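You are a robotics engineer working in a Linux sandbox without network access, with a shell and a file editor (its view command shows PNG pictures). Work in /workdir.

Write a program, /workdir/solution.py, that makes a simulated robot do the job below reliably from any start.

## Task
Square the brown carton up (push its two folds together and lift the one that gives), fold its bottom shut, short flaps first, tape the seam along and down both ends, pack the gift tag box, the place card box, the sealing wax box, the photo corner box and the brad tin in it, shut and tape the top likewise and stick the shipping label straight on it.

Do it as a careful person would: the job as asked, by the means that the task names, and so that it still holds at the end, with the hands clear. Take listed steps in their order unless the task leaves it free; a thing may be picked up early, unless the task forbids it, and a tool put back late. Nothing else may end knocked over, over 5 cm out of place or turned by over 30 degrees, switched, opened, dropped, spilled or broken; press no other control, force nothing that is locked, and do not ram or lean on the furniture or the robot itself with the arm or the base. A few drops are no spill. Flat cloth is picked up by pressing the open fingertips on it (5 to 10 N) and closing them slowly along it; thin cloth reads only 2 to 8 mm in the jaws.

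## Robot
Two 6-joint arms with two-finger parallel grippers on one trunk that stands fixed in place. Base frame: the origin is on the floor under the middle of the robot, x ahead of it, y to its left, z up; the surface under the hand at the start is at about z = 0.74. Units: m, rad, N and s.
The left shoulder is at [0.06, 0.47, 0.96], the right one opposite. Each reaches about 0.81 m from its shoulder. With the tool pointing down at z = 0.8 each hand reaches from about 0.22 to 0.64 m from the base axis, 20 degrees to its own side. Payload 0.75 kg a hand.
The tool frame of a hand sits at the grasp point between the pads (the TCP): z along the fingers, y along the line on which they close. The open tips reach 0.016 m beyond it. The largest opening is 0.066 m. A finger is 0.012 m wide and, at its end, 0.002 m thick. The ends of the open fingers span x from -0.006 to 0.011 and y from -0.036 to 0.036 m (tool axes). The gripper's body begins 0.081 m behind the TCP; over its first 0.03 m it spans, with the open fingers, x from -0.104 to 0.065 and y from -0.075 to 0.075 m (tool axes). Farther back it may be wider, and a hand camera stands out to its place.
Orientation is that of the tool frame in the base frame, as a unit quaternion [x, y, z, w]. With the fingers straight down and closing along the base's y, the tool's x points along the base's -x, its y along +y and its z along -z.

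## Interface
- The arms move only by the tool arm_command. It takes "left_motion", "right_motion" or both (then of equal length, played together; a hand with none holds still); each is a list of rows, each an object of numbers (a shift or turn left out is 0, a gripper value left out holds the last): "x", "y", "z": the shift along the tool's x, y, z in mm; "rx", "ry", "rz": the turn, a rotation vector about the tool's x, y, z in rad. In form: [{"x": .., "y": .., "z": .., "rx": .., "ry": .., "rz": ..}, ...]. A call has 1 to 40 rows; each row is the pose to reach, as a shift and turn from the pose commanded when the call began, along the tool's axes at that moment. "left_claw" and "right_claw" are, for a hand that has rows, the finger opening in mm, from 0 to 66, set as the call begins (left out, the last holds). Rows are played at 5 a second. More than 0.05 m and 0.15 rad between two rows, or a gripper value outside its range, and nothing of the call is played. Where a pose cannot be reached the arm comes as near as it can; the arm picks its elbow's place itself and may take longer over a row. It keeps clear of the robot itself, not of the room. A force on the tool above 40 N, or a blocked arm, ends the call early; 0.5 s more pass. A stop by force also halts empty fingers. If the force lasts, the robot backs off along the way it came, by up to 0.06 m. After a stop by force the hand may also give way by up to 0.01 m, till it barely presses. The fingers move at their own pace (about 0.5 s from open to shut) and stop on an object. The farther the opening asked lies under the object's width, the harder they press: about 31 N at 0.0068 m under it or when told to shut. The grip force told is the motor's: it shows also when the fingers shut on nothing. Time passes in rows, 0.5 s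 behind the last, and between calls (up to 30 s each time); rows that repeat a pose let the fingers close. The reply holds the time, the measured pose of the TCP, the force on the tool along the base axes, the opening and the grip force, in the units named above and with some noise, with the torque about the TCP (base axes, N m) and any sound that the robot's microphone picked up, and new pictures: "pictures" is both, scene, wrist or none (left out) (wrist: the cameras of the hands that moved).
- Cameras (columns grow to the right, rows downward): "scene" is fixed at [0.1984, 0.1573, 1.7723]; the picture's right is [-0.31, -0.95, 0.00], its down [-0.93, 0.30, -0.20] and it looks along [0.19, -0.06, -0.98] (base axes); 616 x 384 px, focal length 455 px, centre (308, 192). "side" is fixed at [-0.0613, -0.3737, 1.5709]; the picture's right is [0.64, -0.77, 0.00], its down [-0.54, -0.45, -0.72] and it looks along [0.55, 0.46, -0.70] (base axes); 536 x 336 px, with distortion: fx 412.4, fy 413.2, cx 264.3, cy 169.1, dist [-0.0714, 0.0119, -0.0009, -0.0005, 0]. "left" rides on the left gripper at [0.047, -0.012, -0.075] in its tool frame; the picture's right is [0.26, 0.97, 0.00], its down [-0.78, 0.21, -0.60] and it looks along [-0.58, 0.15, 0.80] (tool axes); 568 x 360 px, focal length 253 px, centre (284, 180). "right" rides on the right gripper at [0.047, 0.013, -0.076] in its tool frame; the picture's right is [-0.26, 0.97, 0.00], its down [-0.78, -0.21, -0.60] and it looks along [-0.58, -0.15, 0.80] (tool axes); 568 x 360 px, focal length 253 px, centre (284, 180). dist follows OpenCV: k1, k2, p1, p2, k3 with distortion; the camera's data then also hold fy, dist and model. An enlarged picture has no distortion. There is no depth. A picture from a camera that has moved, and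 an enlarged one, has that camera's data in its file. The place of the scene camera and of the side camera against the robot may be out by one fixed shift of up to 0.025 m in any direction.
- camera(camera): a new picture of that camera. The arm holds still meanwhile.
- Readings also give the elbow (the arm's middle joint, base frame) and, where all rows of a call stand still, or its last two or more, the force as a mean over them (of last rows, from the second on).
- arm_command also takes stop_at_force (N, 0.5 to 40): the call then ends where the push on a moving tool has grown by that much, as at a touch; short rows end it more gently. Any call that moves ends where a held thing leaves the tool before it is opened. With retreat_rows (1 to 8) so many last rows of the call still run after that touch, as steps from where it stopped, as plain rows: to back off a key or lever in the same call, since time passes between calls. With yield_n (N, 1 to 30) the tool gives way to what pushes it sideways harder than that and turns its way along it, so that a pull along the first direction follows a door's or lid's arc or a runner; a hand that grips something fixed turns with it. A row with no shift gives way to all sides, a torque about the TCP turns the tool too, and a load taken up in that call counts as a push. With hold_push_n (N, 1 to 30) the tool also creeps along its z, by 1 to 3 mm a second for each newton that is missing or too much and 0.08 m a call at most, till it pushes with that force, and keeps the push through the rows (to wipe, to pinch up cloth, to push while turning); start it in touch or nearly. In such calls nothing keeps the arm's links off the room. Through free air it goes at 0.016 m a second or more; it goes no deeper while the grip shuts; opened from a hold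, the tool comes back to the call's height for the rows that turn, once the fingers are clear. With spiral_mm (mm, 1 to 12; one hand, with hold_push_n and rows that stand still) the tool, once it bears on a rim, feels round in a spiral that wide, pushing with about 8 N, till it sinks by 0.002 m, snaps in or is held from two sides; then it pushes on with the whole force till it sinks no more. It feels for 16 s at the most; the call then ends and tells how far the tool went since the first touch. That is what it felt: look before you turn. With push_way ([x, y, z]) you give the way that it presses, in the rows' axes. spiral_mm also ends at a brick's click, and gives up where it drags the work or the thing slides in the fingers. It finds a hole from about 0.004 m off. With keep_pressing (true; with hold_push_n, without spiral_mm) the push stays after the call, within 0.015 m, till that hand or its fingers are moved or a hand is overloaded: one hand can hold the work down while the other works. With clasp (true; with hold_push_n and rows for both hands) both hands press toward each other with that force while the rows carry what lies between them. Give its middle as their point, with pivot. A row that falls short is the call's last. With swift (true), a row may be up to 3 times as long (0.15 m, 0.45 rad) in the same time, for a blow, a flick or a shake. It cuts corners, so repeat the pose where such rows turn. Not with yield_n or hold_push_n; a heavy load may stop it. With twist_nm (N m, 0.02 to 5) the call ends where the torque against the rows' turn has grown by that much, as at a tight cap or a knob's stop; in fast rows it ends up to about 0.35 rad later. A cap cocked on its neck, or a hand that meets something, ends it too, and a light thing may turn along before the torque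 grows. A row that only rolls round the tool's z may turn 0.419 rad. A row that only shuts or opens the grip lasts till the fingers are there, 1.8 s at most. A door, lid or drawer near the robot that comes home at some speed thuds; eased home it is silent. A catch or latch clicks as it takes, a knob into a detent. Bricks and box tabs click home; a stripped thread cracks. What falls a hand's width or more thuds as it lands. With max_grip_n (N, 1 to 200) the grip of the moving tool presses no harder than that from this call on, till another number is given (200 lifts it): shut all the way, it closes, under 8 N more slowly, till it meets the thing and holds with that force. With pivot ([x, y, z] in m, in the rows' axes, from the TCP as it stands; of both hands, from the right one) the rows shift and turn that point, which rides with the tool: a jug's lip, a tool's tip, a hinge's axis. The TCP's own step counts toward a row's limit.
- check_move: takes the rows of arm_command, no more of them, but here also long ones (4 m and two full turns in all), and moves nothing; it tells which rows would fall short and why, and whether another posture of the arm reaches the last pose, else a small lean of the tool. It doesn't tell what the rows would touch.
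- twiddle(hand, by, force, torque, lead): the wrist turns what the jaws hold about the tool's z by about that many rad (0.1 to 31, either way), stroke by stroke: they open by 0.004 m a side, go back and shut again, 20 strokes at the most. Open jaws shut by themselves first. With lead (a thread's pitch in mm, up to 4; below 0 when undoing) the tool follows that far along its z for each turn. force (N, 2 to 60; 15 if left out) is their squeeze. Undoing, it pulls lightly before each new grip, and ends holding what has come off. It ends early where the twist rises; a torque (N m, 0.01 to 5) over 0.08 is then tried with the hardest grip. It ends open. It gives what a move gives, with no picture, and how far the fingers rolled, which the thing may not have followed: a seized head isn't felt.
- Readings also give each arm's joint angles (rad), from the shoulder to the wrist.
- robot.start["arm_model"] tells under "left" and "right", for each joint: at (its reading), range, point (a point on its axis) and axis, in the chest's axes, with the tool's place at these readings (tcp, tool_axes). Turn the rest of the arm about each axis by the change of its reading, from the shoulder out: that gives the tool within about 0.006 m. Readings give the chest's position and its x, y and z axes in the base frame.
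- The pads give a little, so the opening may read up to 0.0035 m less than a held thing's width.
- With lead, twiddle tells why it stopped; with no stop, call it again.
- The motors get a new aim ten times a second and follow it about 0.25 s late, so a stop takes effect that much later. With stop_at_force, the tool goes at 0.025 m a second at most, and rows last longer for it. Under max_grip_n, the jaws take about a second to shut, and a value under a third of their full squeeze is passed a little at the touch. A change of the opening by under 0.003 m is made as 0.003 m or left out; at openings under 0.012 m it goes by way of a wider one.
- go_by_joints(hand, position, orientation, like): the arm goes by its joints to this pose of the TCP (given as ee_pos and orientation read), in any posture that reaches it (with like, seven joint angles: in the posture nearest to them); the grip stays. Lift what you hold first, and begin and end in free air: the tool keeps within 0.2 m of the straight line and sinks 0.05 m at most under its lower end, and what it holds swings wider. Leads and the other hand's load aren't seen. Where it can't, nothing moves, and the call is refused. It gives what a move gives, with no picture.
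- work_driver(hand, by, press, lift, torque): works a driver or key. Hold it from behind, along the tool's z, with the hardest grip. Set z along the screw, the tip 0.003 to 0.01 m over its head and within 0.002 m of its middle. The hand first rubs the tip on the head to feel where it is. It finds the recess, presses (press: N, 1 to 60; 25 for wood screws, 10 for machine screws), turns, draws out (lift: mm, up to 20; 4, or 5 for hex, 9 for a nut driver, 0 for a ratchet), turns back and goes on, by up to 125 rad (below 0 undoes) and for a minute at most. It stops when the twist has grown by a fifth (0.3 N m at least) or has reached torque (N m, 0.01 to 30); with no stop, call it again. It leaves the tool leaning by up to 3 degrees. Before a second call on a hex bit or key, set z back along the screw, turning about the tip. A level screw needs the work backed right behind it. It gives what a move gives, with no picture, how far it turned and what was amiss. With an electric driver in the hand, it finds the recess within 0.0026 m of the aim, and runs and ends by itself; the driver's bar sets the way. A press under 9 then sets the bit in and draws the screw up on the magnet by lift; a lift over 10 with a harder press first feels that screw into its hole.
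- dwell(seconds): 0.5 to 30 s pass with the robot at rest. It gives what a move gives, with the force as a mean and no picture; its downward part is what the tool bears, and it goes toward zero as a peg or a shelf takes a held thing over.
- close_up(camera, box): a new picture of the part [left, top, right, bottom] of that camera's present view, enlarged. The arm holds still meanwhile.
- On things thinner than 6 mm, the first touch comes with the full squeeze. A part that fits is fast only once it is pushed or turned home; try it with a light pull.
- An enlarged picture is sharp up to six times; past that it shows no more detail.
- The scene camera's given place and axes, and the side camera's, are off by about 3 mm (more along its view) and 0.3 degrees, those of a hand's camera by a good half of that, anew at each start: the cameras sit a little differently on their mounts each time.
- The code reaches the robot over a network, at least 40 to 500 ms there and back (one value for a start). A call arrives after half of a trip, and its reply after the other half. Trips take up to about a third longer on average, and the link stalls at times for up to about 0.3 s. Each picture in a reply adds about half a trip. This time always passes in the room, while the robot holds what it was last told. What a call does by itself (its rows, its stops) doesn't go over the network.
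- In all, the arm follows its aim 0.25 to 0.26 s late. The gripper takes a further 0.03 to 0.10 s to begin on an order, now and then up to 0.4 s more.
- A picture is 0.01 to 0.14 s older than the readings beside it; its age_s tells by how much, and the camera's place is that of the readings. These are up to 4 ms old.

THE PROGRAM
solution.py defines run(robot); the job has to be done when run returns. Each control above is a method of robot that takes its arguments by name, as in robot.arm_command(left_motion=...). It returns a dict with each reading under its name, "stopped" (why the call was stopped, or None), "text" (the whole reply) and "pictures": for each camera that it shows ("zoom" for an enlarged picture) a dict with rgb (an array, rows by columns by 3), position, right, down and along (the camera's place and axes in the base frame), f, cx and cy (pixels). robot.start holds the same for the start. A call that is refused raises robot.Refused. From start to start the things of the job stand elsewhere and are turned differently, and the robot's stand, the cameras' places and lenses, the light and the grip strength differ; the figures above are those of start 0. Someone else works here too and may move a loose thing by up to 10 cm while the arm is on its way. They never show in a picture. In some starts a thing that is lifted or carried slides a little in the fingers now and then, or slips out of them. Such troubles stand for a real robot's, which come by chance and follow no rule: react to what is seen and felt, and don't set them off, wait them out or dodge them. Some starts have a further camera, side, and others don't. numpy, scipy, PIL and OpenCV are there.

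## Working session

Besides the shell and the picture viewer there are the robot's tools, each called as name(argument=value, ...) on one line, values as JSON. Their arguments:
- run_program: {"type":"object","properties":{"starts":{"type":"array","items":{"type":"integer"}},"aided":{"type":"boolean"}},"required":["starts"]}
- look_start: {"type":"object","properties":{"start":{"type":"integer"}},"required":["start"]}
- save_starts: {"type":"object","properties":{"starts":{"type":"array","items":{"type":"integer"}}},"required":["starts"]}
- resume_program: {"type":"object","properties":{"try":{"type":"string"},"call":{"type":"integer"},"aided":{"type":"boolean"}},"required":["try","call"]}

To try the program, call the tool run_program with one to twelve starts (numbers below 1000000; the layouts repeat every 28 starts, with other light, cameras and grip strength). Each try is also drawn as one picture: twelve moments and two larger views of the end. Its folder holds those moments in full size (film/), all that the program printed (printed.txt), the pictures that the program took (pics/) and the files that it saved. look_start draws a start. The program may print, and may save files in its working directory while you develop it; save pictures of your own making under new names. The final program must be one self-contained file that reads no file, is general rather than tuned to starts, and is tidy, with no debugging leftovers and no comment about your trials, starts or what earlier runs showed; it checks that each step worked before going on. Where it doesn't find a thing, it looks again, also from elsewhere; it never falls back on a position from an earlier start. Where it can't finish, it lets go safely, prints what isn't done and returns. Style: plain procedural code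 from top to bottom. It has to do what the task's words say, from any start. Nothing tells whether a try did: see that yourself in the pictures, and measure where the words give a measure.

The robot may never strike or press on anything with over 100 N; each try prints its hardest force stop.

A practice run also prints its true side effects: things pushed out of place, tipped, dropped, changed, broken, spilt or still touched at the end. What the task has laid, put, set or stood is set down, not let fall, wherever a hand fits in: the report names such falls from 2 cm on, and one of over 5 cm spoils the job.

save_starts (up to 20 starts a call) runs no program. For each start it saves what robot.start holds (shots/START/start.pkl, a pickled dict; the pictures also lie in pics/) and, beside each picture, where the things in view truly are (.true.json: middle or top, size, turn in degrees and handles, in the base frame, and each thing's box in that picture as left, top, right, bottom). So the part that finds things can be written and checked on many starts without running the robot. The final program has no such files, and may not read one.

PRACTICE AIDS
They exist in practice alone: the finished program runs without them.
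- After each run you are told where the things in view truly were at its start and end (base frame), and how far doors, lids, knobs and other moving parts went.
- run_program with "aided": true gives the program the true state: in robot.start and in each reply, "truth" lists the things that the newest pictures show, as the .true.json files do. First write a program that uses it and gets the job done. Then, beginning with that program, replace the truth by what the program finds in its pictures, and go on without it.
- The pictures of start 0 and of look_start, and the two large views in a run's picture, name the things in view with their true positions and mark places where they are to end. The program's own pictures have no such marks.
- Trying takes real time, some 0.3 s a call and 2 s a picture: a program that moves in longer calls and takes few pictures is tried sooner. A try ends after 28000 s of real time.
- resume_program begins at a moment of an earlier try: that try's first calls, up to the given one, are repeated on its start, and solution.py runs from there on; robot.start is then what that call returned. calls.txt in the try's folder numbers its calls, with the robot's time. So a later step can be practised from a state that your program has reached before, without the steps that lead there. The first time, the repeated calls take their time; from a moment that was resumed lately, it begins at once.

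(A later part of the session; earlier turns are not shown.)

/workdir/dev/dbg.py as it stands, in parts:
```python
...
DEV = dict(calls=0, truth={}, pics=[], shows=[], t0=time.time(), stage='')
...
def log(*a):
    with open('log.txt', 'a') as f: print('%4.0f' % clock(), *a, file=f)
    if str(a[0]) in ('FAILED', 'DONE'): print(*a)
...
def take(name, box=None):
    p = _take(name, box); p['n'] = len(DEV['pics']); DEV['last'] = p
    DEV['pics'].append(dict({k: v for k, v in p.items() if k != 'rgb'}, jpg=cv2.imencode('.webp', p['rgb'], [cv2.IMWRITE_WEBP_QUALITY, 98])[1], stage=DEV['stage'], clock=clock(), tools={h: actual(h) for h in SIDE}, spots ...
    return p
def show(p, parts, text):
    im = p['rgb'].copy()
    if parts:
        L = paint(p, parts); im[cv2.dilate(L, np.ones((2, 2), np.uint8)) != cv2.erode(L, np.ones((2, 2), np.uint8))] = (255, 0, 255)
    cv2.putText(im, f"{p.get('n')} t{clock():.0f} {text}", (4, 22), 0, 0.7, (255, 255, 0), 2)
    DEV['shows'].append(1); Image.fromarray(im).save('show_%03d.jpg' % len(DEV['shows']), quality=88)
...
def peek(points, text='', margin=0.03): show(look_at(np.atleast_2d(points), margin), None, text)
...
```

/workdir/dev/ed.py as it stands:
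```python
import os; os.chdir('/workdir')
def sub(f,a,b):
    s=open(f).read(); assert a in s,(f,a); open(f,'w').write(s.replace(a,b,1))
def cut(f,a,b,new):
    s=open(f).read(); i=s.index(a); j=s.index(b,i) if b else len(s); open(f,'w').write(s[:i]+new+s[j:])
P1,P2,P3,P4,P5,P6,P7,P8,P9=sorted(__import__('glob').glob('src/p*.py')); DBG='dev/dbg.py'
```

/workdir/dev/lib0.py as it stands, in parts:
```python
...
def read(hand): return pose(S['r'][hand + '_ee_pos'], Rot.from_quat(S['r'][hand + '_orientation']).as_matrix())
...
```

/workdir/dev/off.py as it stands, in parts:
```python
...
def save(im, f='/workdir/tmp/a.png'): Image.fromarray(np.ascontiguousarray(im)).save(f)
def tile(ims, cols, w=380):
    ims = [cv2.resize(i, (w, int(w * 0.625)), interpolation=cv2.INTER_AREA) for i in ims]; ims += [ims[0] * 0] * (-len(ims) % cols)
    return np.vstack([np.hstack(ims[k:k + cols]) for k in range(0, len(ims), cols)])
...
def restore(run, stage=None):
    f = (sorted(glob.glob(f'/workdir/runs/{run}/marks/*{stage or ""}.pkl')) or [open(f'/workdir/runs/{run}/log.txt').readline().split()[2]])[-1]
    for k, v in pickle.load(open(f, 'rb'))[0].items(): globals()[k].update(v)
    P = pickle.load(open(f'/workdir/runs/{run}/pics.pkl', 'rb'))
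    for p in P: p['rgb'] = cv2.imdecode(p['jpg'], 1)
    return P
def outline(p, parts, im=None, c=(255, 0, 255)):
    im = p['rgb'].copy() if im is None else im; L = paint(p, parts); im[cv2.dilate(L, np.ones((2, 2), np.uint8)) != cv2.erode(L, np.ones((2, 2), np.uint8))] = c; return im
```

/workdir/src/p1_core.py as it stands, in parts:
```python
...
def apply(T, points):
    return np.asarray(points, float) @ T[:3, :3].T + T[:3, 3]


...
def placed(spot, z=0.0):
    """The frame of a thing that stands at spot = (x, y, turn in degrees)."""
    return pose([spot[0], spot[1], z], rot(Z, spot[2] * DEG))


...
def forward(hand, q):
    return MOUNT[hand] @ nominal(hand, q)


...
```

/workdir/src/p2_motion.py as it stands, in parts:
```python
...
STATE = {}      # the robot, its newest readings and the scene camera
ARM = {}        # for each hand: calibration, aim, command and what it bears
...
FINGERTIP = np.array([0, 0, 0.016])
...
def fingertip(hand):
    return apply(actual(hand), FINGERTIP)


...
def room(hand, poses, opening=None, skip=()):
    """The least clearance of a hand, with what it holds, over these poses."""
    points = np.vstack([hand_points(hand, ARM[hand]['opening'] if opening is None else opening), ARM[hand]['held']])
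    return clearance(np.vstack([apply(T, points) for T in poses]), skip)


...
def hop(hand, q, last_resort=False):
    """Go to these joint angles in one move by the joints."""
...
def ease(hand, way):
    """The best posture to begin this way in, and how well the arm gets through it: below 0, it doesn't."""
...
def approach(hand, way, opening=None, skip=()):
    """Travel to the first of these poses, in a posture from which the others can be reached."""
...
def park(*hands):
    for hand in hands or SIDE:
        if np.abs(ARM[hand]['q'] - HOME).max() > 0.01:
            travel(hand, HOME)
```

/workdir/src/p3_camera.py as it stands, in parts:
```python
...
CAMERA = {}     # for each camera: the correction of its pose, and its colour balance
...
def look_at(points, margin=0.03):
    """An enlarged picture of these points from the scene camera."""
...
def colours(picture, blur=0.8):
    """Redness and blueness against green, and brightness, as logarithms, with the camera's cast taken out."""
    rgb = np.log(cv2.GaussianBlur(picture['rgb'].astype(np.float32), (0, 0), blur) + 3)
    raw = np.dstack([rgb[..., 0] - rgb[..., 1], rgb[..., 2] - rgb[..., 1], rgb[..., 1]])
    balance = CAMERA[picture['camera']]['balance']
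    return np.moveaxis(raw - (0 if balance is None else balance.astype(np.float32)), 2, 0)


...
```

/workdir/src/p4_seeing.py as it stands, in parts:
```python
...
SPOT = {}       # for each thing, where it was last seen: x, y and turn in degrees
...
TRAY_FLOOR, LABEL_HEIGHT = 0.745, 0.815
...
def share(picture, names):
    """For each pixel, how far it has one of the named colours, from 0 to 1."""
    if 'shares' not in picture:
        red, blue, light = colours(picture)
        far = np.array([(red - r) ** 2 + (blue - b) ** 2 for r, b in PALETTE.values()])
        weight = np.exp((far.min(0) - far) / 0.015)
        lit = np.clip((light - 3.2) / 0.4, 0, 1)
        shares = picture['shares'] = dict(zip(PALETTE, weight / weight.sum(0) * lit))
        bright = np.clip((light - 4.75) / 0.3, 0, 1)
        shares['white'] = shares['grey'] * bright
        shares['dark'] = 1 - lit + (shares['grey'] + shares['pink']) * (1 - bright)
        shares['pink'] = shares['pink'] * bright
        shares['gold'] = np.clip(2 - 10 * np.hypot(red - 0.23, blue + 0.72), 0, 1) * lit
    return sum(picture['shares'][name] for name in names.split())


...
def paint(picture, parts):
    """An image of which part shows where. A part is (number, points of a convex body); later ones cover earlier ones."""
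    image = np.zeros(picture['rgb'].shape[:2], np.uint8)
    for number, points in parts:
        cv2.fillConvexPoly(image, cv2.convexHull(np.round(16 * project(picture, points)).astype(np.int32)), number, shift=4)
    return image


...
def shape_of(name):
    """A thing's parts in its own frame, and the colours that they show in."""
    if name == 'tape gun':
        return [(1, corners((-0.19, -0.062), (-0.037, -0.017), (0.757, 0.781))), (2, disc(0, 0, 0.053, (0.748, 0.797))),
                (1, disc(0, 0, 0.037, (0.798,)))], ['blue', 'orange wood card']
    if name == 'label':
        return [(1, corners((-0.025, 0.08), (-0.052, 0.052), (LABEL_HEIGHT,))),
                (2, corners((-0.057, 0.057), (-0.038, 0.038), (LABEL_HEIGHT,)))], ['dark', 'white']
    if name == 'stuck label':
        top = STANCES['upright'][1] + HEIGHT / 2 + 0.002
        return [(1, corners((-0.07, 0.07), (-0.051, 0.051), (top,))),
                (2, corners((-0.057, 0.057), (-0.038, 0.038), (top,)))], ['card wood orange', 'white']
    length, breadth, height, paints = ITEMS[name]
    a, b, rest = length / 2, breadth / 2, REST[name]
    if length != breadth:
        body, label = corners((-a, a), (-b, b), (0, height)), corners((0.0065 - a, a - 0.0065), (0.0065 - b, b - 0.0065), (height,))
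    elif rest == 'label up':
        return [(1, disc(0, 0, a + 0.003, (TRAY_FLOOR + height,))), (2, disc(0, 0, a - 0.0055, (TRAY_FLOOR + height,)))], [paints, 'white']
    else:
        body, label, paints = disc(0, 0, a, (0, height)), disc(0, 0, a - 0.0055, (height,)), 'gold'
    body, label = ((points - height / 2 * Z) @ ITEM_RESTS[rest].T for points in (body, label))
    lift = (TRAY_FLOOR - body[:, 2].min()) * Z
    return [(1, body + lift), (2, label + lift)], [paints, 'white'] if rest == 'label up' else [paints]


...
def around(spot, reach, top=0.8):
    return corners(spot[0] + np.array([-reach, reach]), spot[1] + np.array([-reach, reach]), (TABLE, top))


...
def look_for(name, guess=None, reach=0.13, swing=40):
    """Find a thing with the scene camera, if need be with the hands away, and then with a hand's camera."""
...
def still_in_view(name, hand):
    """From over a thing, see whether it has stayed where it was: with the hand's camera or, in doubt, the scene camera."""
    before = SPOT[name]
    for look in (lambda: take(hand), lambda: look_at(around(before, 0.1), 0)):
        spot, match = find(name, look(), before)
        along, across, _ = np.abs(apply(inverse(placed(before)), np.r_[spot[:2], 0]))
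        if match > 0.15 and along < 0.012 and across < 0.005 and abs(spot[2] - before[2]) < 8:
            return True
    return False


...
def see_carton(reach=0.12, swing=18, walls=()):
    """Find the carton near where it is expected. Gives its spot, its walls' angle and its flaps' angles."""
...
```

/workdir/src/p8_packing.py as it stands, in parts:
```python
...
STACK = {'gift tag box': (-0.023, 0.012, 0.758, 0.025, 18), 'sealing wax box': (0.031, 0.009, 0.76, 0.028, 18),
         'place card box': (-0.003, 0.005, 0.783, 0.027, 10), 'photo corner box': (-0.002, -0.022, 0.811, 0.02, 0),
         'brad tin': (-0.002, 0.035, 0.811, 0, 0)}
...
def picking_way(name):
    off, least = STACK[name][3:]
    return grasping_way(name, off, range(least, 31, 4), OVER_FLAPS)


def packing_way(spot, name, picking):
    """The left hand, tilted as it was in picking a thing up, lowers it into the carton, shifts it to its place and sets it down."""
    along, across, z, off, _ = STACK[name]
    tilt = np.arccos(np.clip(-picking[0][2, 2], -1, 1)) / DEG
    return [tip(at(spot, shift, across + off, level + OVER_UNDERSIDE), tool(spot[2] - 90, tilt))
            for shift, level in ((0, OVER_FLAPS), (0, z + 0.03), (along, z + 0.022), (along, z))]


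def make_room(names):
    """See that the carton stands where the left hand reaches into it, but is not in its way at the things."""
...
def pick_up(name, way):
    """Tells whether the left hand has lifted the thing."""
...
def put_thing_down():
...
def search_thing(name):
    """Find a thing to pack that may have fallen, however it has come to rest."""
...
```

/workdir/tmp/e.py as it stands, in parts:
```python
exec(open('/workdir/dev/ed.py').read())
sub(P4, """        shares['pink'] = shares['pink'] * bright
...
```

```bash
cd /workdir && python3 - <<'E'
exec(open('dev/off.py').read())
P=restore('151_start92','pack')
ims=[]
for n in (110,109,111):
    p=P[n]; spot=np.array([.575,.4,3.5])
    ims.append(outline(p,[(k,apply(placed(spot),q)) for k,q in shape_of('place card box')[0]]))
    r,b,l=colours(p); L=paint(p,[(k,apply(placed(spot),q)) for k,q in shape_of('place card box')[0]])
    for k in (1,2): print(n,k,(L==k).sum(),[np.percentile(c[L==k],[20,50,80]).round(2) for c in (r,b,l)], {s:round(float(share(p,s)[L==k].mean()),2) for s in ('pink','red','white','dark','card','grey')})
save(tile(ims,3,420))
print(CAMERA['left']['balance'],CAMERA['scene']['balance'])
E
sed -n '/^def colours/,/^$/p;/^def balance_on_mat/,/^$/p' src/p3_camera.py
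```

```text
110 1 3510 [array([0.25, 0.28, 0.4 ]), array([-0.08, -0.04, -0.03]), array([4.85, 5.26, 5.38])] {'pink': 0.7, 'red': 0.0, 'white': 0.04, 'dark': 0.2, 'card': 0.05, 'grey': 0.04}
110 2 8353 [array([0.11, 0.15, 0.19]), array([-0.26, -0.21, -0.17]), array([4.83, 5.06, 5.47])] {'pink': 0.16, 'red': 0.0, 'white': 0.39, 'dark': 0.11, 'card': 0.33, 'grey': 0.42}
109 1 10985 [array([0.21, 0.38, 0.57]), array([-0.3 , -0.18, -0.04]), array([4.3 , 4.65, 5.4 ])] {'pink': 0.38, 'red': 0.23, 'white': 0.06, 'dark': 0.06, 'card': 0.21, 'grey': 0.06}
109 2 10572 [array([0.01, 0.01, 0.03]), array([-0.12, -0.12, -0.12]), array([5.56, 5.6 , 5.61])] {'pink': 0.1, 'red': 0.0, 'white': 0.89, 'dark': 0.01, 'card': 0.0, 'grey': 0.9}
111 1 6175 [array([0.3 , 0.46, 0.53]), array([-0.24, -0.16, -0.07]), array([4.14, 4.48, 4.87])] {'pink': 0.17, 'red': 0.17, 'white': 0.01, 'dark': 0.35, 'card': 0.27, 'grey': 0.04}
111 2 6052 [array([0.12, 0.16, 0.19]), array([-0.26, -0.22, -0.18]), array([4.85, 5.04, 5.42])] {'pink': 0.16, 'red': 0.0, 'white': 0.36, 'dark': 0.13, 'card': 0.35, 'grey': 0.39}
[ 0.0232  0.0354 -0.1434] [-0.0111  0.1184 -0.0541]
def colours(picture, blur=0.8):
    """Redness and blueness against green, and brightness, as logarithms, with the camera's cast taken out."""
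    rgb = np.log(cv2.GaussianBlur(picture['rgb'].astype(np.float32), (0, 0), blur) + 3)
    raw = np.dstack([rgb[..., 0] - rgb[..., 1], rgb[..., 2] - rgb[..., 1], rgb[..., 1]])
    balance = CAMERA[picture['camera']]['balance']
    return np.moveaxis(raw - (0 if balance is None else balance.astype(np.float32)), 2, 0)

def balance_on_mat(pictures):
    CAMERA[pictures[0]['camera']]['balance'] = None
    seen = np.hstack([colours(p, 1.5)[:, ndimage.binary_erosion(is_mat(p), iterations=2)] for p in pictures])
    if seen.shape[1] < 500:
        raise Failed('the cutting mat is not to be seen')
    CAMERA[pictures[0]['camera']]['balance'] = np.median(seen, axis=1) - MAT_COLOUR
```

View /workdir/tmp/a.png

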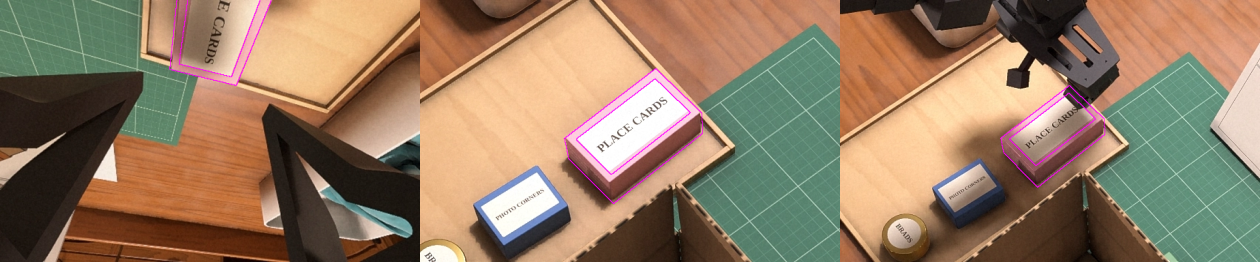

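```bash
cd /workdir && cat > tmp/extra.py <<'E'
def experiment():
    name='gift tag box'; DEV['stage']='pack'
    STATE.setdefault('to pack', list(STACK)); STATE.setdefault('first spots', dict(SPOT))
    park(); look_for(name, swing=88); make_room(list(STACK))
    pick_up(name, picking_way(name))
    see_carton()
    way = packing_way(SPOT['carton'], name, STATE['picking'])
    q0=ARM['left']['q'].copy(); q1=ease('left',way)[1]
    log('q',q0,q1)
    for t in np.linspace(0,1,6):
        T=forward('left',q0+t*(q1-q0)); log(np.round(apply(T,FINGERTIP),3), round(room('left',[T]),3))
    approach('left', way)
    peek(fingertip('left'),'over',0.2); show(take('left'),None,'hand')
    see_carton()
E
./mk
```

```text
(no output)
```

resume_program(try="151_start92", call=385)

```text
start 92: the program ran to its end; ended at 644 s after 16 calls; force stops 0; side effects: order gift tags is still touched; picture: runs/152_start92/film.png
truly, at the start (base frame, m): brown carton middle [0.48, 0.19, 0.742], turned -90.0 degrees; gift tag box middle [0.57, 0.49, 0.759], turned -93.0 degrees; brown carton inside top [0.438, 0.19, 0.818], turned -90.0 degrees; place card box middle [0.57, 0.4, 0.76], turned -87.0 degrees; sealing wax box middle [0.435, 0.49, 0.757], turned -87.0 degrees; photo corner box middle [0.46, 0.4, 0.758], turned -93.0 degrees; brad tin middle [0.38, 0.4, 0.756], turned -90.0 degrees; shipping label middle [0.464, -0.325, 0.815], turned -90.0 degrees; brown carton back bottom flap middle [0.394, 0.04, 0.751], turned to 0.0 degrees (shut 90.0, open 0.0); brown carton back wall middle [0.48, 0.04, 0.751], turned to 178.0 degrees (shut 90.0, open 0.0); brown carton front bottom flap middle [0.394, 0.19, 0.742], turned to 0.0 degrees (shut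 90.0, open 0.0); brown carton left bottom flap middle [0.398, 0.225, 0.748], turned to 0.0 degrees (shut 90.0, open 0.0); brown carton left wall middle [0.48, 0.225, 0.748], turned to 2.0 degrees (shut 90.0, open 0.0); brown carton back top flap middle [0.567, 0.04, 0.751], turned to 0.0 degrees (shut 90.0, open 0.0); blue tape gun middle [0.496, -0.165, 0.769], turned 0.0 degrees; order tray middle [0.485, 0.445, 0.745], turned -90.0 degrees
truly, at the end (base frame, m): brown carton middle [0.255, -0.03, 0.79], turned 91.0 degrees; gift tag box middle [0.438, 0.112, 0.93], turned -88.0 degrees; brown carton inside top [0.332, -0.029, 0.748], turned 91.0 degrees; place card box middle [0.57, 0.4, 0.76], turned -87.0 degrees; sealing wax box middle [0.435, 0.49, 0.757], turned -87.0 degrees; photo corner box middle [0.46, 0.4, 0.758], turned -93.0 degrees; brad tin middle [0.38, 0.4, 0.756], turned -90.0 degrees; shipping label middle [0.464, -0.325, 0.815], turned -90.0 degrees; brown carton right top flap middle [0.33, 0.086, 0.872], turned to -0.0 degrees (shut 90.0, open 0.0); brown carton back top flap middle [0.409, -0.021, 0.876], turned to 0.1 degrees (shut 90.0, open 0.0); brown carton right wall middle [0.331, 0.086, 0.79], turned to 87.4 degrees (shut 90.0, open 0.0); brown carton back wall middle [0.409, -0.021, 0.79], turned to 92.6 degrees (shut 90.0, open 0.0); brown carton right bottom flap middle [0.333, 0.048, 0.748], turned to 94.3 degrees (shut 90.0, open 0.0); brown carton front top flap middle [0.256, -0.03, 0.876], turned to 1.3 degrees (shut 90.0, open 0.0); brown carton back bottom flap middle [0.371, -0.022, 0.742], turned to 90.3 degrees (shut 90.0, open 0.0); brown carton left top flap middle [0.334, -0.137, 0.872], turned to -0.0 degrees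 (shut 90.0, open 0.0)
truly, parts that move: brown carton back bottom flap turns from 90 (shut) to 0 (open) degrees: 0 at the start, -1.5 to 90.6 on the way, 90.3 at the end; brown carton back wall turns from 90 (shut) to 0 (open) degrees: 178 at the start, 54.9 to 178 on the way, 92.6 at the end; brown carton front bottom flap turns from 90 (shut) to 0 (open) degrees: 0 at the start, -1.5 to 90.5 on the way, 90.4 at the end; brown carton left bottom flap turns from 90 (shut) to 0 (open) degrees: 0 at the start, 0 to 161.9 on the way, 92.5 at the end; brown carton left wall turns from 90 (shut) to 0 (open) degrees: 2 at the start, 2 to 125.1 on the way, 87.4 at the end; brown carton back top flap turns from 90 (shut) to 0 (open) degrees: 0 at the start, 0 to 2.1 on the way, 0.1 at the end; brown carton front top flap turns from 90 (shut) to 0 (open) degrees: 0 at the start, -0.2 to 2.2 on the way, 1.3 at the end; brown carton left top flap turns from 90 (shut) to 0 (open) degrees: 0 at the start, 0 to 0 on the way, -0 at the end
```

```bash
cd /workdir && cat runs/152_start92/log.txt | cut -c1-200; cat tmp/v2.py; ls runs/152_start92/show*
```

```text
 629 resumed /workdir/runs/151_start92/marks/00628.7_pack.pkl 628.9
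 629 gift tag box scene 0 [576 490] -3.0 m0.54
 629 gift tag box scene 1 [576 490] -3.5 m0.57
 633 gift tag box left 2 [576 490] -2.0 m0.58
 641 carton 3 upright [422 114] 89.5 [93 -1  0  2  5] m0.85 d [ 0 -1] 
 641 q [-0.047  0.43   1.293  0.04   1.1   -0.121] [ 0.819  0.476  1.219 -0.244  1.23   0.868]
 641 [0.601 0.489 0.953] 0.173
 641 [0.595 0.406 0.951] 0.152
 641 [0.578 0.325 0.951] 0.079
 641 [0.549 0.249 0.951] 0.03
 641 [0.509 0.178 0.951] 0.03
 641 [0.459 0.113 0.953] 0.03
 643 carton 6 upright [338 -28] 91.0 [93  0 -2 -2  4] m0.58 d [ -84 -142] 
 643 carton 7 upright [335 -26] 91.0 [92 -2  0  2  0] m0.64 d [-3  2] 
exec(open('/workdir/dev/off.py').read())
ims=[]
for a in sys.argv[1].split():
    r,ids=a.split(':'); P=pickle.load(open(f'/workdir/runs/{r}/pics.pkl','rb'))
    for i in ids.split(','):
        im=cv2.imdecode(P[int(i)]['jpg'],1); cv2.putText(im,f'{r[4:]}:{i}',(4,22),0,0.7,(255,255,0),2); ims.append(im)
save(tile(ims,int(sys.argv[2]),int(sys.argv[3])))
runs/152_start92/show_001.jpg
runs/152_start92/show_002.jpg
runs/152_start92/show_003.jpg
runs/152_start92/show_004.jpg
runs/152_start92/show_005.jpg
runs/152_start92/show_006.jpg
runs/152_start92/show_007.jpg
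runs/152_start92/show_008.jpg
```

```bash
cd /workdir && python3 tmp/v2.py "152_start92:3,4,5" 3 420
```

```text
(no output)
```

View /workdir/tmp/a.png

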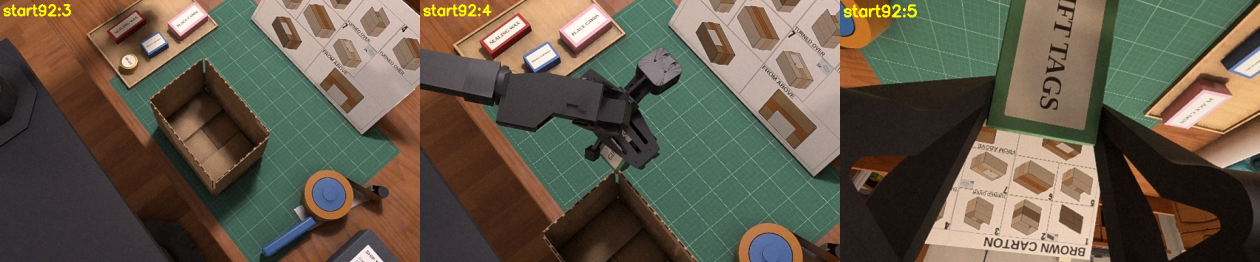

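```bash
cd /workdir && cat > tmp/extra.py <<'E'
def experiment():
    DEV['stage']='pack'
    STATE.setdefault('to pack', list(STACK)); STATE.setdefault('first spots', dict(SPOT))
    for name in ['gift tag box']*3+['sealing wax box']*3+['place card box']*3:
        park(); search_thing(name) if STATE.get('lost') else look_for(name, swing=88)
        STATE['to pack']=[name]
        STATE['lost']=not pick_up(name, picking_way(name))
        if STATE['lost']: log('lost',name); continue
        for k in range(2):
            p=take('left'); DEV['pics'][-1].update(held=ARM['left']['held'],name=name); t=DEV['truth'].get(name)
            log('held',name,p['n'],np.round(fingertip('left')*1000), np.round(np.array(t['centre'])*1000) if t else None,'F',STATE['readings']['left_grip_force'])
            if k==0: q=ARM['left']['q'].copy(); hop('left',q+[-0.5,-0.15,0,0,0,0]); hop('left',q)
        put_thing_down()
E
python3 - <<'E'
exec(open('/workdir/dev/ed.py').read())
sub(P4,"""        shares['gold'] =""","""        shares['paper'] = np.maximum(shares['white'], np.clip(2 - 20 * np.hypot(red - 0.14, blue + 0.21), 0, 1) * bright)
        shares['gold'] =""")
sub(P4,"""(TRAY_FLOOR + height,)))], [paints, 'white']""","""(TRAY_FLOOR + height,)))], [paints, 'paper']""")
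sub(P4,"""[paints, 'white'] if rest == 'label up' else [paints]""","""[paints, 'paper'] if rest == 'label up' else [paints]""")
sub(P4,"if match > 0.15 and along < 0.012","if match > 0 and along < 0.012")
E
./mk; for r in runs/151* runs/149*; do echo -n "$r "; a=$(grep "MARK pack" $r/log.txt | awk '{print $1}'); b=$(grep "MARK fold_shut2" $r/log.txt | awk '{print $1}'); awk -v a=$a -v b=${b:-9999} '$1>a && $1<b' $r/moves.txt | python3 -c "
import sys,re
last=None
for l in sys.stdin:
    n=re.findall(r'-?\d+\.?\d*',l); z=float(n[4]); w=float(n[-1])
    if z in (766,768,791,819) and z!=last: print('%.0f:%.0f'%(z,float(n[7])),end=' ')
    last=z
print()"; done
```

```text
runs/151_start100 766:8 768:6 791:-2 819:1 819:-2 
runs/151_start101 766:8 768:6 791:-2 819:-2 819:-1 
runs/151_start102 766:8 768:6 791:-3 819:-2 819:-1 
runs/151_start103 766:8 768:6 791:-2 819:-0 819:7 
runs/151_start104 766:8 768:7 791:-2 819:-3 819:6 
runs/151_start105 766:7 768:9 791:5 819:-0 819:0 
runs/151_start113 766:8 768:7 791:-3 819:-1 819:-3 
runs/151_start114 766:8 768:7 791:-1 819:0 819:-1 
runs/151_start92 766:9 768:6 
runs/151_start93 766:0 768:6 791:-2 819:-1 819:-1 
runs/151_start96 766:7 768:10 791:-5 819:1 819:-1 
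runs/151_start97 766:8 768:11 791:1 819:-0 819:-1 
runs/149_start89 766:9 768:6 791:-2 819:-0 819:-3 
runs/149_start90 766:7 768:6 791:-4 819:-1 819:-1 
```

resume_program(try="151_start92", call=385, aided=true)

```text
start 92: the program ran to its end; ended at 841 s after 157 calls; force stops 0; side effects: none; picture: runs/153_start92/film.png
truly, at the start (base frame, m): brown carton middle [0.48, 0.19, 0.742], turned -90.0 degrees; gift tag box middle [0.57, 0.49, 0.759], turned -93.0 degrees; brown carton inside top [0.438, 0.19, 0.818], turned -90.0 degrees; place card box middle [0.57, 0.4, 0.76], turned -87.0 degrees; sealing wax box middle [0.435, 0.49, 0.757], turned -87.0 degrees; photo corner box middle [0.46, 0.4, 0.758], turned -93.0 degrees; brad tin middle [0.38, 0.4, 0.756], turned -90.0 degrees; shipping label middle [0.464, -0.325, 0.815], turned -90.0 degrees; brown carton back bottom flap middle [0.394, 0.04, 0.751], turned to 0.0 degrees (shut 90.0, open 0.0); brown carton back wall middle [0.48, 0.04, 0.751], turned to 178.0 degrees (shut 90.0, open 0.0); brown carton front bottom flap middle [0.394, 0.19, 0.742], turned to 0.0 degrees (shut 90.0, open 0.0); brown carton left bottom flap middle [0.398, 0.225, 0.748], turned to 0.0 degrees (shut 90.0, open 0.0); brown carton left wall middle [0.48, 0.225, 0.748], turned to 2.0 degrees (shut 90.0, open 0.0); brown carton back top flap middle [0.567, 0.04, 0.751], turned to 0.0 degrees (shut 90.0, open 0.0); blue tape gun middle [0.496, -0.165, 0.769], turned 0.0 degrees; order tray middle [0.485, 0.445, 0.745], turned -90.0 degrees
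truly, at the end (base frame, m): brown carton middle [0.341, 0.111, 0.79], turned 90.0 degrees; gift tag box middle [0.572, 0.485, 0.759], turned -92.0 degrees; brown carton inside top [0.417, 0.111, 0.748], turned 90.0 degrees; place card box middle [0.573, 0.399, 0.76], turned -87.0 degrees; sealing wax box middle [0.435, 0.488, 0.757], turned -88.0 degrees; photo corner box middle [0.46, 0.4, 0.758], turned -93.0 degrees; brad tin middle [0.38, 0.4, 0.756], turned -90.0 degrees; shipping label middle [0.464, -0.325, 0.815], turned -90.0 degrees; order tray middle [0.485, 0.445, 0.745], turned -90.0 degrees; brown carton right top flap middle [0.418, 0.226, 0.872], turned to 0.0 degrees (shut 90.0, open 0.0); brown carton right wall middle [0.418, 0.226, 0.79], turned to 87.4 degrees (shut 90.0, open 0.0); brown carton back top flap middle [0.494, 0.116, 0.876], turned to 0.1 degrees (shut 90.0, open 0.0); teal t-shirt middle [0.681, 0.673, 0.776], its own corners (two of the hem, then the upper outer ends) [[0.685, 0.594, 0.745], [0.677, 0.666, 0.745], [0.779, 0.722, 0.745], [0.604, 0.618, 0.745]], the middle of its top edge [0.704, 0.757, 0.749], 20% lying open; brown carton back wall middle [0.494, 0.116, 0.79], turned to 92.6 degrees (shut 90.0, open 0.0); brown carton right bottom flap middle [0.42, 0.188, 0.749], turned to 94.6 degrees (shut 90.0, open 0.0); washing tub middle [0.69, 0.67, 0.775], turned 0.0 degrees
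truly, parts that move: brown carton back bottom flap turns from 90 (shut) to 0 (open) degrees: 0 at the start, 0 to 90.3 on the way, 90.3 at the end; brown carton back wall turns from 90 (shut) to 0 (open) degrees: 178 at the start, 92.6 to 178 on the way, 92.6 at the end; brown carton front bottom flap turns from 90 (shut) to 0 (open) degrees: 0 at the start, 0 to 0 on the way, 0 at the end; brown carton left bottom flap turns from 90 (shut) to 0 (open) degrees: 0 at the start, 0 to 0 on the way, 0 at the end; brown carton left wall turns from 90 (shut) to 0 (open) degrees: 2 at the start, 2 to 2 on the way, 2 at the end; brown carton back top flap turns from 90 (shut) to 0 (open) degrees: 0 at the start, 0 to 0.1 on the way, 0.1 at the end; brown carton right top flap turns from 90 (shut) to 0 (open) degrees: 0 at the start, 0 to 0 on the way, 0 at the end; brown carton right wall turns from 90 (shut) to 0 (open) degrees: 87.4 at the start, 87.4 to 87.4 on the way, 87.4 at the end
```

```bash
cd /workdir && grep "held\|lost\|left\|STOP" runs/153_start92/log.txt | cut -c1-140
```

```text
 633 gift tag box left 2 [576 490] -1.8 m0.76
 640 held gift tag box 3 [600. 494. 951.] [570. 493. 960.] F 32.6
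 643 held gift tag box 4 [603. 489. 957.] [573. 488. 963.] F 32.8
 657 gift tag box left 7 [576 487] -1.5 m0.76
 664 held gift tag box 8 [600. 490. 952.] [569. 489. 957.] F 33.2
 667 held gift tag box 9 [603. 488. 958.] [573. 488. 960.] F 33.4
 681 gift tag box left 12 [577 486] -0.8 m0.73
 687 held gift tag box 13 [601. 487. 952.] [571. 486. 960.] F 32.7
 690 held gift tag box 14 [603. 488. 957.] [573. 487. 964.] F 32.6
 704 sealing wax box left 17 [440 491] 2.2 m0.65
 710 held sealing wax box 18 [468. 492. 952.] [435. 489. 956.] F 33.5
 713 held sealing wax box 19 [470. 494. 956.] [437. 490. 958.] F 32.4
 727 sealing wax box left 22 [440 490] 3.8 m0.66
 733 held sealing wax box 23 [467. 490. 951.] [435. 488. 958.] F 32.7
 736 held sealing wax box 24 [470. 492. 954.] [437. 489. 959.] F 32.5
 750 sealing wax box left 27 [441 489] 3.2 m0.66
 756 held sealing wax box 28 [471. 491. 953.] [437. 489. 959.] F 32.7
 759 held sealing wax box 29 [472. 493. 957.] [438. 489. 961.] F 33.1
 773 place card box left 32 [575 401] 3.0 m0.47
 782 held place card box 33 [604. 401. 954.] [572. 398. 962.] F 33.4
 785 held place card box 34 [604. 403. 957.] [572. 400. 963.] F 32.9
 799 place card box left 37 [575 400] 2.2 m0.39
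 805 held place card box 38 [602. 401. 953.] [570. 399. 962.] F 32.9
 808 held place card box 39 [603. 402. 955.] [570. 400. 959.] F 32.5
 823 place card box left 42 [576 400] 2.5 m0.42
 829 held place card box 43 [602. 402. 952.] [571. 399. 961.] F 32.5
 833 held place card box 44 [603. 402. 954.] [572. 399. 960.] F 32.6
```

```bash
cd /workdir && cat > tmp/extra.py <<'E'
def experiment():
    name='gift tag box'; DEV['stage']='pack'
    STATE.setdefault('to pack', list(STACK)); STATE.setdefault('first spots', dict(SPOT))
    def rep(tag):
        p=take('left'); p=look_at(around(SPOT['carton'],0.4),0); t=DEV['truth'].get(name); c=DEV['truth'].get('brown carton')
        log(tag,np.round(fingertip('left')*1000), np.round(np.array(t['centre'])*1000), c['centre'])
    for k in range(2):
        park(); look_for(name, swing=88); make_room(list(STACK))
        pick_up(name, picking_way(name))
        see_carton(); rep('lifted')
        way = packing_way(SPOT['carton'], name, STATE['picking'])
        for j in range(2):
            approach('left', way); rep('over')
            approach('left', STATE['picking'][::-1]); rep('back')
        put_thing_down()
E
./mk
```

```text
(no output)
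```

resume_program(try="151_start92", call=385, aided=true)

```text
start 92: the program ran to its end; ended at 689 s after 57 calls; force stops 0; side effects: none; picture: runs/154_start92/film.png
truly, at the start (base frame, m): brown carton middle [0.48, 0.19, 0.742], turned -90.0 degrees; gift tag box middle [0.57, 0.49, 0.759], turned -93.0 degrees; brown carton inside top [0.438, 0.19, 0.818], turned -90.0 degrees; place card box middle [0.57, 0.4, 0.76], turned -87.0 degrees; sealing wax box middle [0.435, 0.49, 0.757], turned -87.0 degrees; photo corner box middle [0.46, 0.4, 0.758], turned -93.0 degrees; brad tin middle [0.38, 0.4, 0.756], turned -90.0 degrees; shipping label middle [0.464, -0.325, 0.815], turned -90.0 degrees; brown carton back bottom flap middle [0.394, 0.04, 0.751], turned to 0.0 degrees (shut 90.0, open 0.0); brown carton back wall middle [0.48, 0.04, 0.751], turned to 178.0 degrees (shut 90.0, open 0.0); brown carton front bottom flap middle [0.394, 0.19, 0.742], turned to 0.0 degrees (shut 90.0, open 0.0); brown carton left bottom flap middle [0.398, 0.225, 0.748], turned to 0.0 degrees (shut 90.0, open 0.0); brown carton left wall middle [0.48, 0.225, 0.748], turned to 2.0 degrees (shut 90.0, open 0.0); brown carton back top flap middle [0.567, 0.04, 0.751], turned to 0.0 degrees (shut 90.0, open 0.0); blue tape gun middle [0.496, -0.165, 0.769], turned 0.0 degrees; order tray middle [0.485, 0.445, 0.745], turned -90.0 degrees
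truly, at the end (base frame, m): brown carton middle [0.341, 0.111, 0.79], turned 90.0 degrees; gift tag box middle [0.569, 0.49, 0.759], turned -94.0 degrees; brown carton inside top [0.417, 0.111, 0.748], turned 90.0 degrees; place card box middle [0.57, 0.4, 0.76], turned -87.0 degrees; sealing wax box middle [0.435, 0.49, 0.757], turned -87.0 degrees; photo corner box middle [0.46, 0.4, 0.758], turned -93.0 degrees; brad tin middle [0.38, 0.4, 0.756], turned -90.0 degrees; shipping label middle [0.464, -0.325, 0.815], turned -90.0 degrees; order tray middle [0.485, 0.445, 0.745], turned -90.0 degrees; teal t-shirt middle [0.681, 0.673, 0.776], its own corners (two of the hem, then the upper outer ends) [[0.685, 0.594, 0.745], [0.677, 0.666, 0.745], [0.779, 0.722, 0.745], [0.604, 0.618, 0.745]], the middle of its top edge [0.704, 0.757, 0.749], 20% lying open; washing tub middle [0.69, 0.67, 0.775], turned 0.0 degrees; brown carton right top flap middle [0.418, 0.226, 0.872], turned to 0.0 degrees (shut 90.0, open 0.0); brown carton right wall middle [0.418, 0.226, 0.79], turned to 87.4 degrees (shut 90.0, open 0.0); brown carton back top flap middle [0.494, 0.116, 0.876], turned to 0.1 degrees (shut 90.0, open 0.0); brown carton right bottom flap middle [0.42, 0.188, 0.749], turned to 94.6 degrees (shut 90.0, open 0.0); brown carton back wall middle [0.494, 0.116, 0.79], turned to 92.6 degrees (shut 90.0, open 0.0)
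truly, parts that move: brown carton back bottom flap turns from 90 (shut) to 0 (open) degrees: 0 at the start, 0 to 90.3 on the way, 90.3 at the end; brown carton back wall turns from 90 (shut) to 0 (open) degrees: 178 at the start, 92.6 to 178 on the way, 92.6 at the end; brown carton front bottom flap turns from 90 (shut) to 0 (open) degrees: 0 at the start, 0 to 0 on the way, 0 at the end; brown carton left bottom flap turns from 90 (shut) to 0 (open) degrees: 0 at the start, 0 to 0 on the way, 0 at the end; brown carton left wall turns from 90 (shut) to 0 (open) degrees: 2 at the start, 2 to 87.4 on the way, 87.4 at the end; brown carton back top flap turns from 90 (shut) to 0 (open) degrees: 0 at the start, 0 to 0.1 on the way, 0.1 at the end; brown carton right top flap turns from 90 (shut) to 0 (open) degrees: 0 at the start, 0 to 0 on the way, 0 at the end; brown carton right wall turns from 90 (shut) to 0 (open) degrees: 87.4 at the start, 87.4 to 87.4 on the way, 87.4 at the end
```

```bash
cd /workdir && grep "lifted\|over\|back\|STOP\|carton" runs/154_start92/log.txt | cut -c1-140
```

```text
 640 carton 3 upright [421 114] 89.5 [93 -2  0  4  3] m0.85 d [-1 -1] {'rb': 95}
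 640 lifted [600. 493. 952.] [570. 493. 961.] [0.341, 0.111, 0.79]
 643 over [457. 113. 951.] [427. 112. 959.] [0.341, 0.111, 0.79]
 645 back [600. 488. 949.] [569. 488. 956.] [0.341, 0.111, 0.79]
 648 over [458. 113. 953.] [427. 112. 959.] [0.341, 0.111, 0.79]
 650 back [599. 488. 950.] [568. 489. 957.] [0.341, 0.111, 0.79]
 671 carton 17 upright [421 114] 89.5 [93 -2  0  4  3] m0.85 d [0 1] {'rb': 95}
 671 lifted [599. 489. 951.] [568. 489. 961.] [0.341, 0.111, 0.79]
 673 over [458. 114. 953.] [427. 112. 960.] [0.341, 0.111, 0.79]
 676 back [600. 489. 950.] [570. 489. 958.] [0.341, 0.111, 0.79]
 678 over [458. 114. 953.] [427. 113. 960.] [0.341, 0.111, 0.79]
 680 back [600. 489. 950.] [569. 489. 958.] [0.341, 0.111, 0.79]
```

```bash
cd /workdir && for s in 113 102; do sed -n '/MARK stick_label/,$p' runs/151_start$s/log.txt | cut -c1-290; done; sed -n '/MARK pack/,/MARK fold/p' runs/151_start103/log.txt | grep "carton\|FAIL\|STOP" | cut -c1-150; cat src/p9_run.py
```

```text
1308 MARK stick_label call 736 real 1005
1308 carton 177 upright [367  -6] 140.3 [92 90 90 90 90] m0.96 d [0 0] 
1308 label scene 178 [ 353 -471] 10.8 m0.85
1308 label scene 179 [ 353 -471] 11.2 m0.79
1317 label scene 180 [ 352 -471] 11.5 m0.76
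1317 label scene 181 [ 352 -471] 11.8 m0.80
1327 carton 183 upright [367  -6] 140.3 [92 90 90 90 90] m0.96 d [0 0] 
1336 carton 184 upright [367  -6] 140.3 [92 90 90 90 90] m0.57 d [0 0] 
1340 hover 185 (65, 0)
1344 SHORT right hand out of reach, approached as far as the arm can: row 12 (row 12: the arm would meet the robot's body
1344 REFUSED go_by_joints right it found no way there; nothing moved [ 1.4   0.54  1.95 -1.78  0.84  0.8 ] [ 1.39  0.55  0.    1.94 -1.79  0.85  0.86]
1344 FAILED stick_label stick_label Failed the right arm found no way ['stick_label:2461', 'lay_label:2432', 'go:445', 'play:2570', 'play:403', 'carry_on:420', 'hop:343']
1351 carton 186 upright [367  -6] 140.3 [92 90 90 90 90] m0.96 d [0 0] 
1410 carton 187 upright [362   3] 140.3 [92 90 90 90 90] m0.95 d [-5  9] 
1410 stuck label scene 188 [351  -8] -23.4 m-0.21
1410 MARK tidy_gun call 809 real 1087
1410 tape gun scene 189 [ 511 -283] -0.8 m0.94
1410 tape gun scene 190 [ 511 -284] -1.0 m0.97
1410 MARK end call 811 real 1088
1410 DONE ['the label does not seem to be straight on the carton']
1371 MARK stick_label call 746 real 1062
1371 carton 184 upright [375  46] 133.8 [92 90 90 78 90] m0.98 d [0 0] 
1371 label scene 185 [ 391 -416] -19.0 m0.90
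1371 label scene 186 [ 390 -417] -18.8 m0.80
1382 SHORT right hand out of reach, approached as far as the arm can: row 1 (row 1: the arm would meet the robot's body; 
1382 REFUSED go_by_joints right it found no way there; nothing moved [-0.72  0.45  2.5   1.18  1.17  1.85] [-0.72  0.47  0.    2.51  1.18  1.17  1.84]
1382 FAILED stick_label stick_label Failed the right arm found no way ['stick_label:2459', 'peel_label:2402', 'settle:2609', 'settle:519', 'play:2570', 'play:403', 'carry_on:420', 'hop:343']
1389 carton 187 upright [375  46] 133.8 [92 90 90 78 90] m0.98 d [0 0] 
1389 label scene 188 [ 391 -416] -19.0 m0.90
1389 label scene 189 [ 390 -417] -18.8 m0.80
1398 label scene 190 [ 391 -417] -18.8 m0.78
1398 label scene 191 [ 390 -417] -18.8 m0.80
1409 carton 193 upright [375  46] 133.8 [92 90 90 78 90] m0.98 d [0 0] 
1415 carton 194 upright [375  46] 133.8 [92 90 90 78 90] m0.62 d [0 0] 
1421 hover 195 (65, 180)
1441 STOP go_by_joints stopped (right hand): the force on the tool passed its limit at 40 N (the r l [405  35 845] F[-2  6  2] r [407  20 994] F[ -4 -19   2]
1441 FAILED stick_label stick_label Failed stopped (right hand): the force on the tool passed its limit at 40 N (the readin ['stick_label:2461', 'lay_label:2439', 'park:560', 'travel:377', 'hop:351']
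1451 carton 196 upright [385  52] 134.8 [92 90 90 90 90] m0.62 d [10  6] 
1512 carton 197 upright [381  57] 134.8 [92 90 90 76 90] m0.62 d [-4  5] 
1512 stuck label scene 198 [367  48] -44.2 m0.90
1512 MARK tidy_gun call 840 real 1165
1512 tape gun scene 199 [ 510 -243] -6.2 m0.95
1512 tape gun scene 200 [ 509 -243] -6.2 m0.97
1512 MARK end call 842 real 1167
1512 DONE []
 759 carton 97 upright [442 -89] 91.0 [92  0  2  1  1] m0.60 d [0 0] 
 780 carton 98 upright [376  17] 89.6 [93  0  3 -3  0] m0.77 d [3 1] 
 795 carton 100 upright [376  17] 89.6 [93  0  0 -3  0] m0.76 d [0 0] 
 821 carton 103 upright [369  27] 90.6 [93  0  0  2  0] m0.43 d [-7 10] 
 824 carton 104 upright [369  26] 90.6 [93  0  2 -3  0] m0.47 d [ 0 -1] 
 843 carton 105 upright [390  21] 93.7 [93  0  0 -7  0] m0.64 d [1 1] 
 855 carton 107 upright [390  21] 93.5 [93  0  0 -8  0] m0.63 d [0 0] 
 881 carton 110 upright [390  20] 93.5 [93  0  1 -9  0] m0.46 d [ 0 -1] 
 901 carton 111 upright [399  19] 67.6 [ 94   0   0 -19   0] m0.56 d [ 1 -2] 
 916 carton 113 upright [398  19] 67.6 [94  0  0  0  0] m0.61 d [0 0] 
 945 carton 117 upright [399  20] 67.6 [94  0  2 -8  0] m0.60 d [0 1] 
 964 carton 120 upright [399  19] 67.6 [ 94   0   1 -17   0] m0.40 d [ 0 -1] 
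 981 carton 121 upright [418   7] 79.8 [ 93   0   0 -20   0] m0.60 d [ 1 -1] 
 994 carton 123 upright [418   7] 79.8 [93  0  0 -1  0] m0.64 d [0 0] 
 994 FAILED pack pack Failed the left hand cannot reach [0.45 0.   0.97] ['pack:2347', 'pack_one:2319', 'approach:496']
1009 carton 124 upright [418   7] 79.8 [93  0  0 -1  0] m0.65 d [0 0] 
1026 carton 128 upright [418   7] 80.0 [93  0  3 -1  0] m0.47 d [-1  0] 
1039 carton 129 upright [381  26] 97.0 [92  0  0 -4  0] m0.51 d [1 0] 
1054 carton 132 upright [381  25] 97.0 [93  0 -1 -3  0] m0.51 d [ 0 -1] 
1077 carton 133 upright [382  26] 96.8 [93  0  0 -3  0] m0.55 d [0 1] 


# ------------------------------------------------------------------ the job

STEPS = [(calibrate, 'calibrating'), (look_round, 'finding the things'), (square_up, 'squaring the carton up'),
         (stand_on_top, 'standing it on its top'), (fold_shut, 'folding its bottom shut'), (lay_strip, 'taping its bottom from one end'),
         (turn_round, 'turning it round'), (lay_strip, 'taping its bottom from the other end'), (stand_upright, 'standing it upright'),
         (pack, 'packing it'), (fold_shut, 'folding its top shut'), (lay_strip, 'taping its top from one end'),
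         (turn_round, 'turning it round'), (lay_strip, 'taping its top from the other end'), (stick_label, 'sticking the label on'),
         (tidy_gun, 'putting the tape gun back')]


def let_go():
    """After a mishap: stop pressing, put down what the hands hold, and take them away."""
    for hand in SIDE:
        push(hand, np.zeros(3))
        halted(hand)
    for hand in 'right', 'left':
        if len(ARM[hand]['held']):
            rise(hand, by=0.06)
            if hand == 'left':
                put_thing_down()
            elif 'pinch' not in STATE:
                put_gun_back()
        elif gap(aim(hand), forward(hand, HOME))[0] > 0.05:
            if width(hand) > ARM[hand]['opening'] + 0.004:
                jaws(**{hand: min(width(hand) + 0.02, 0.066)})
            rise(hand, by=np.clip(1 - aim(hand)[2, 3], 0.02, 0.14))
        park(hand)


def attempt(step):
    """Do a step. Gives the reason if it fails."""
    try:
        step()
    except Exception as why:
        return str(why) or type(why).__name__


def run(robot):
    begin(robot)
    for number, (step, _) in enumerate(STEPS):
        for _ in range(6):
            trouble = attempt(step)
            if not trouble:
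                break
            for _ in range(3):
                if not attempt(let_go):
                    break
        else:
            print(f'Stopped, as {trouble}. Not done: ' + ', '.join(name for _, name in STEPS[number:]) + '.')
            break
    for doubt in STATE['doubts']:
        print(f'Perhaps not done: {doubt}.')
```

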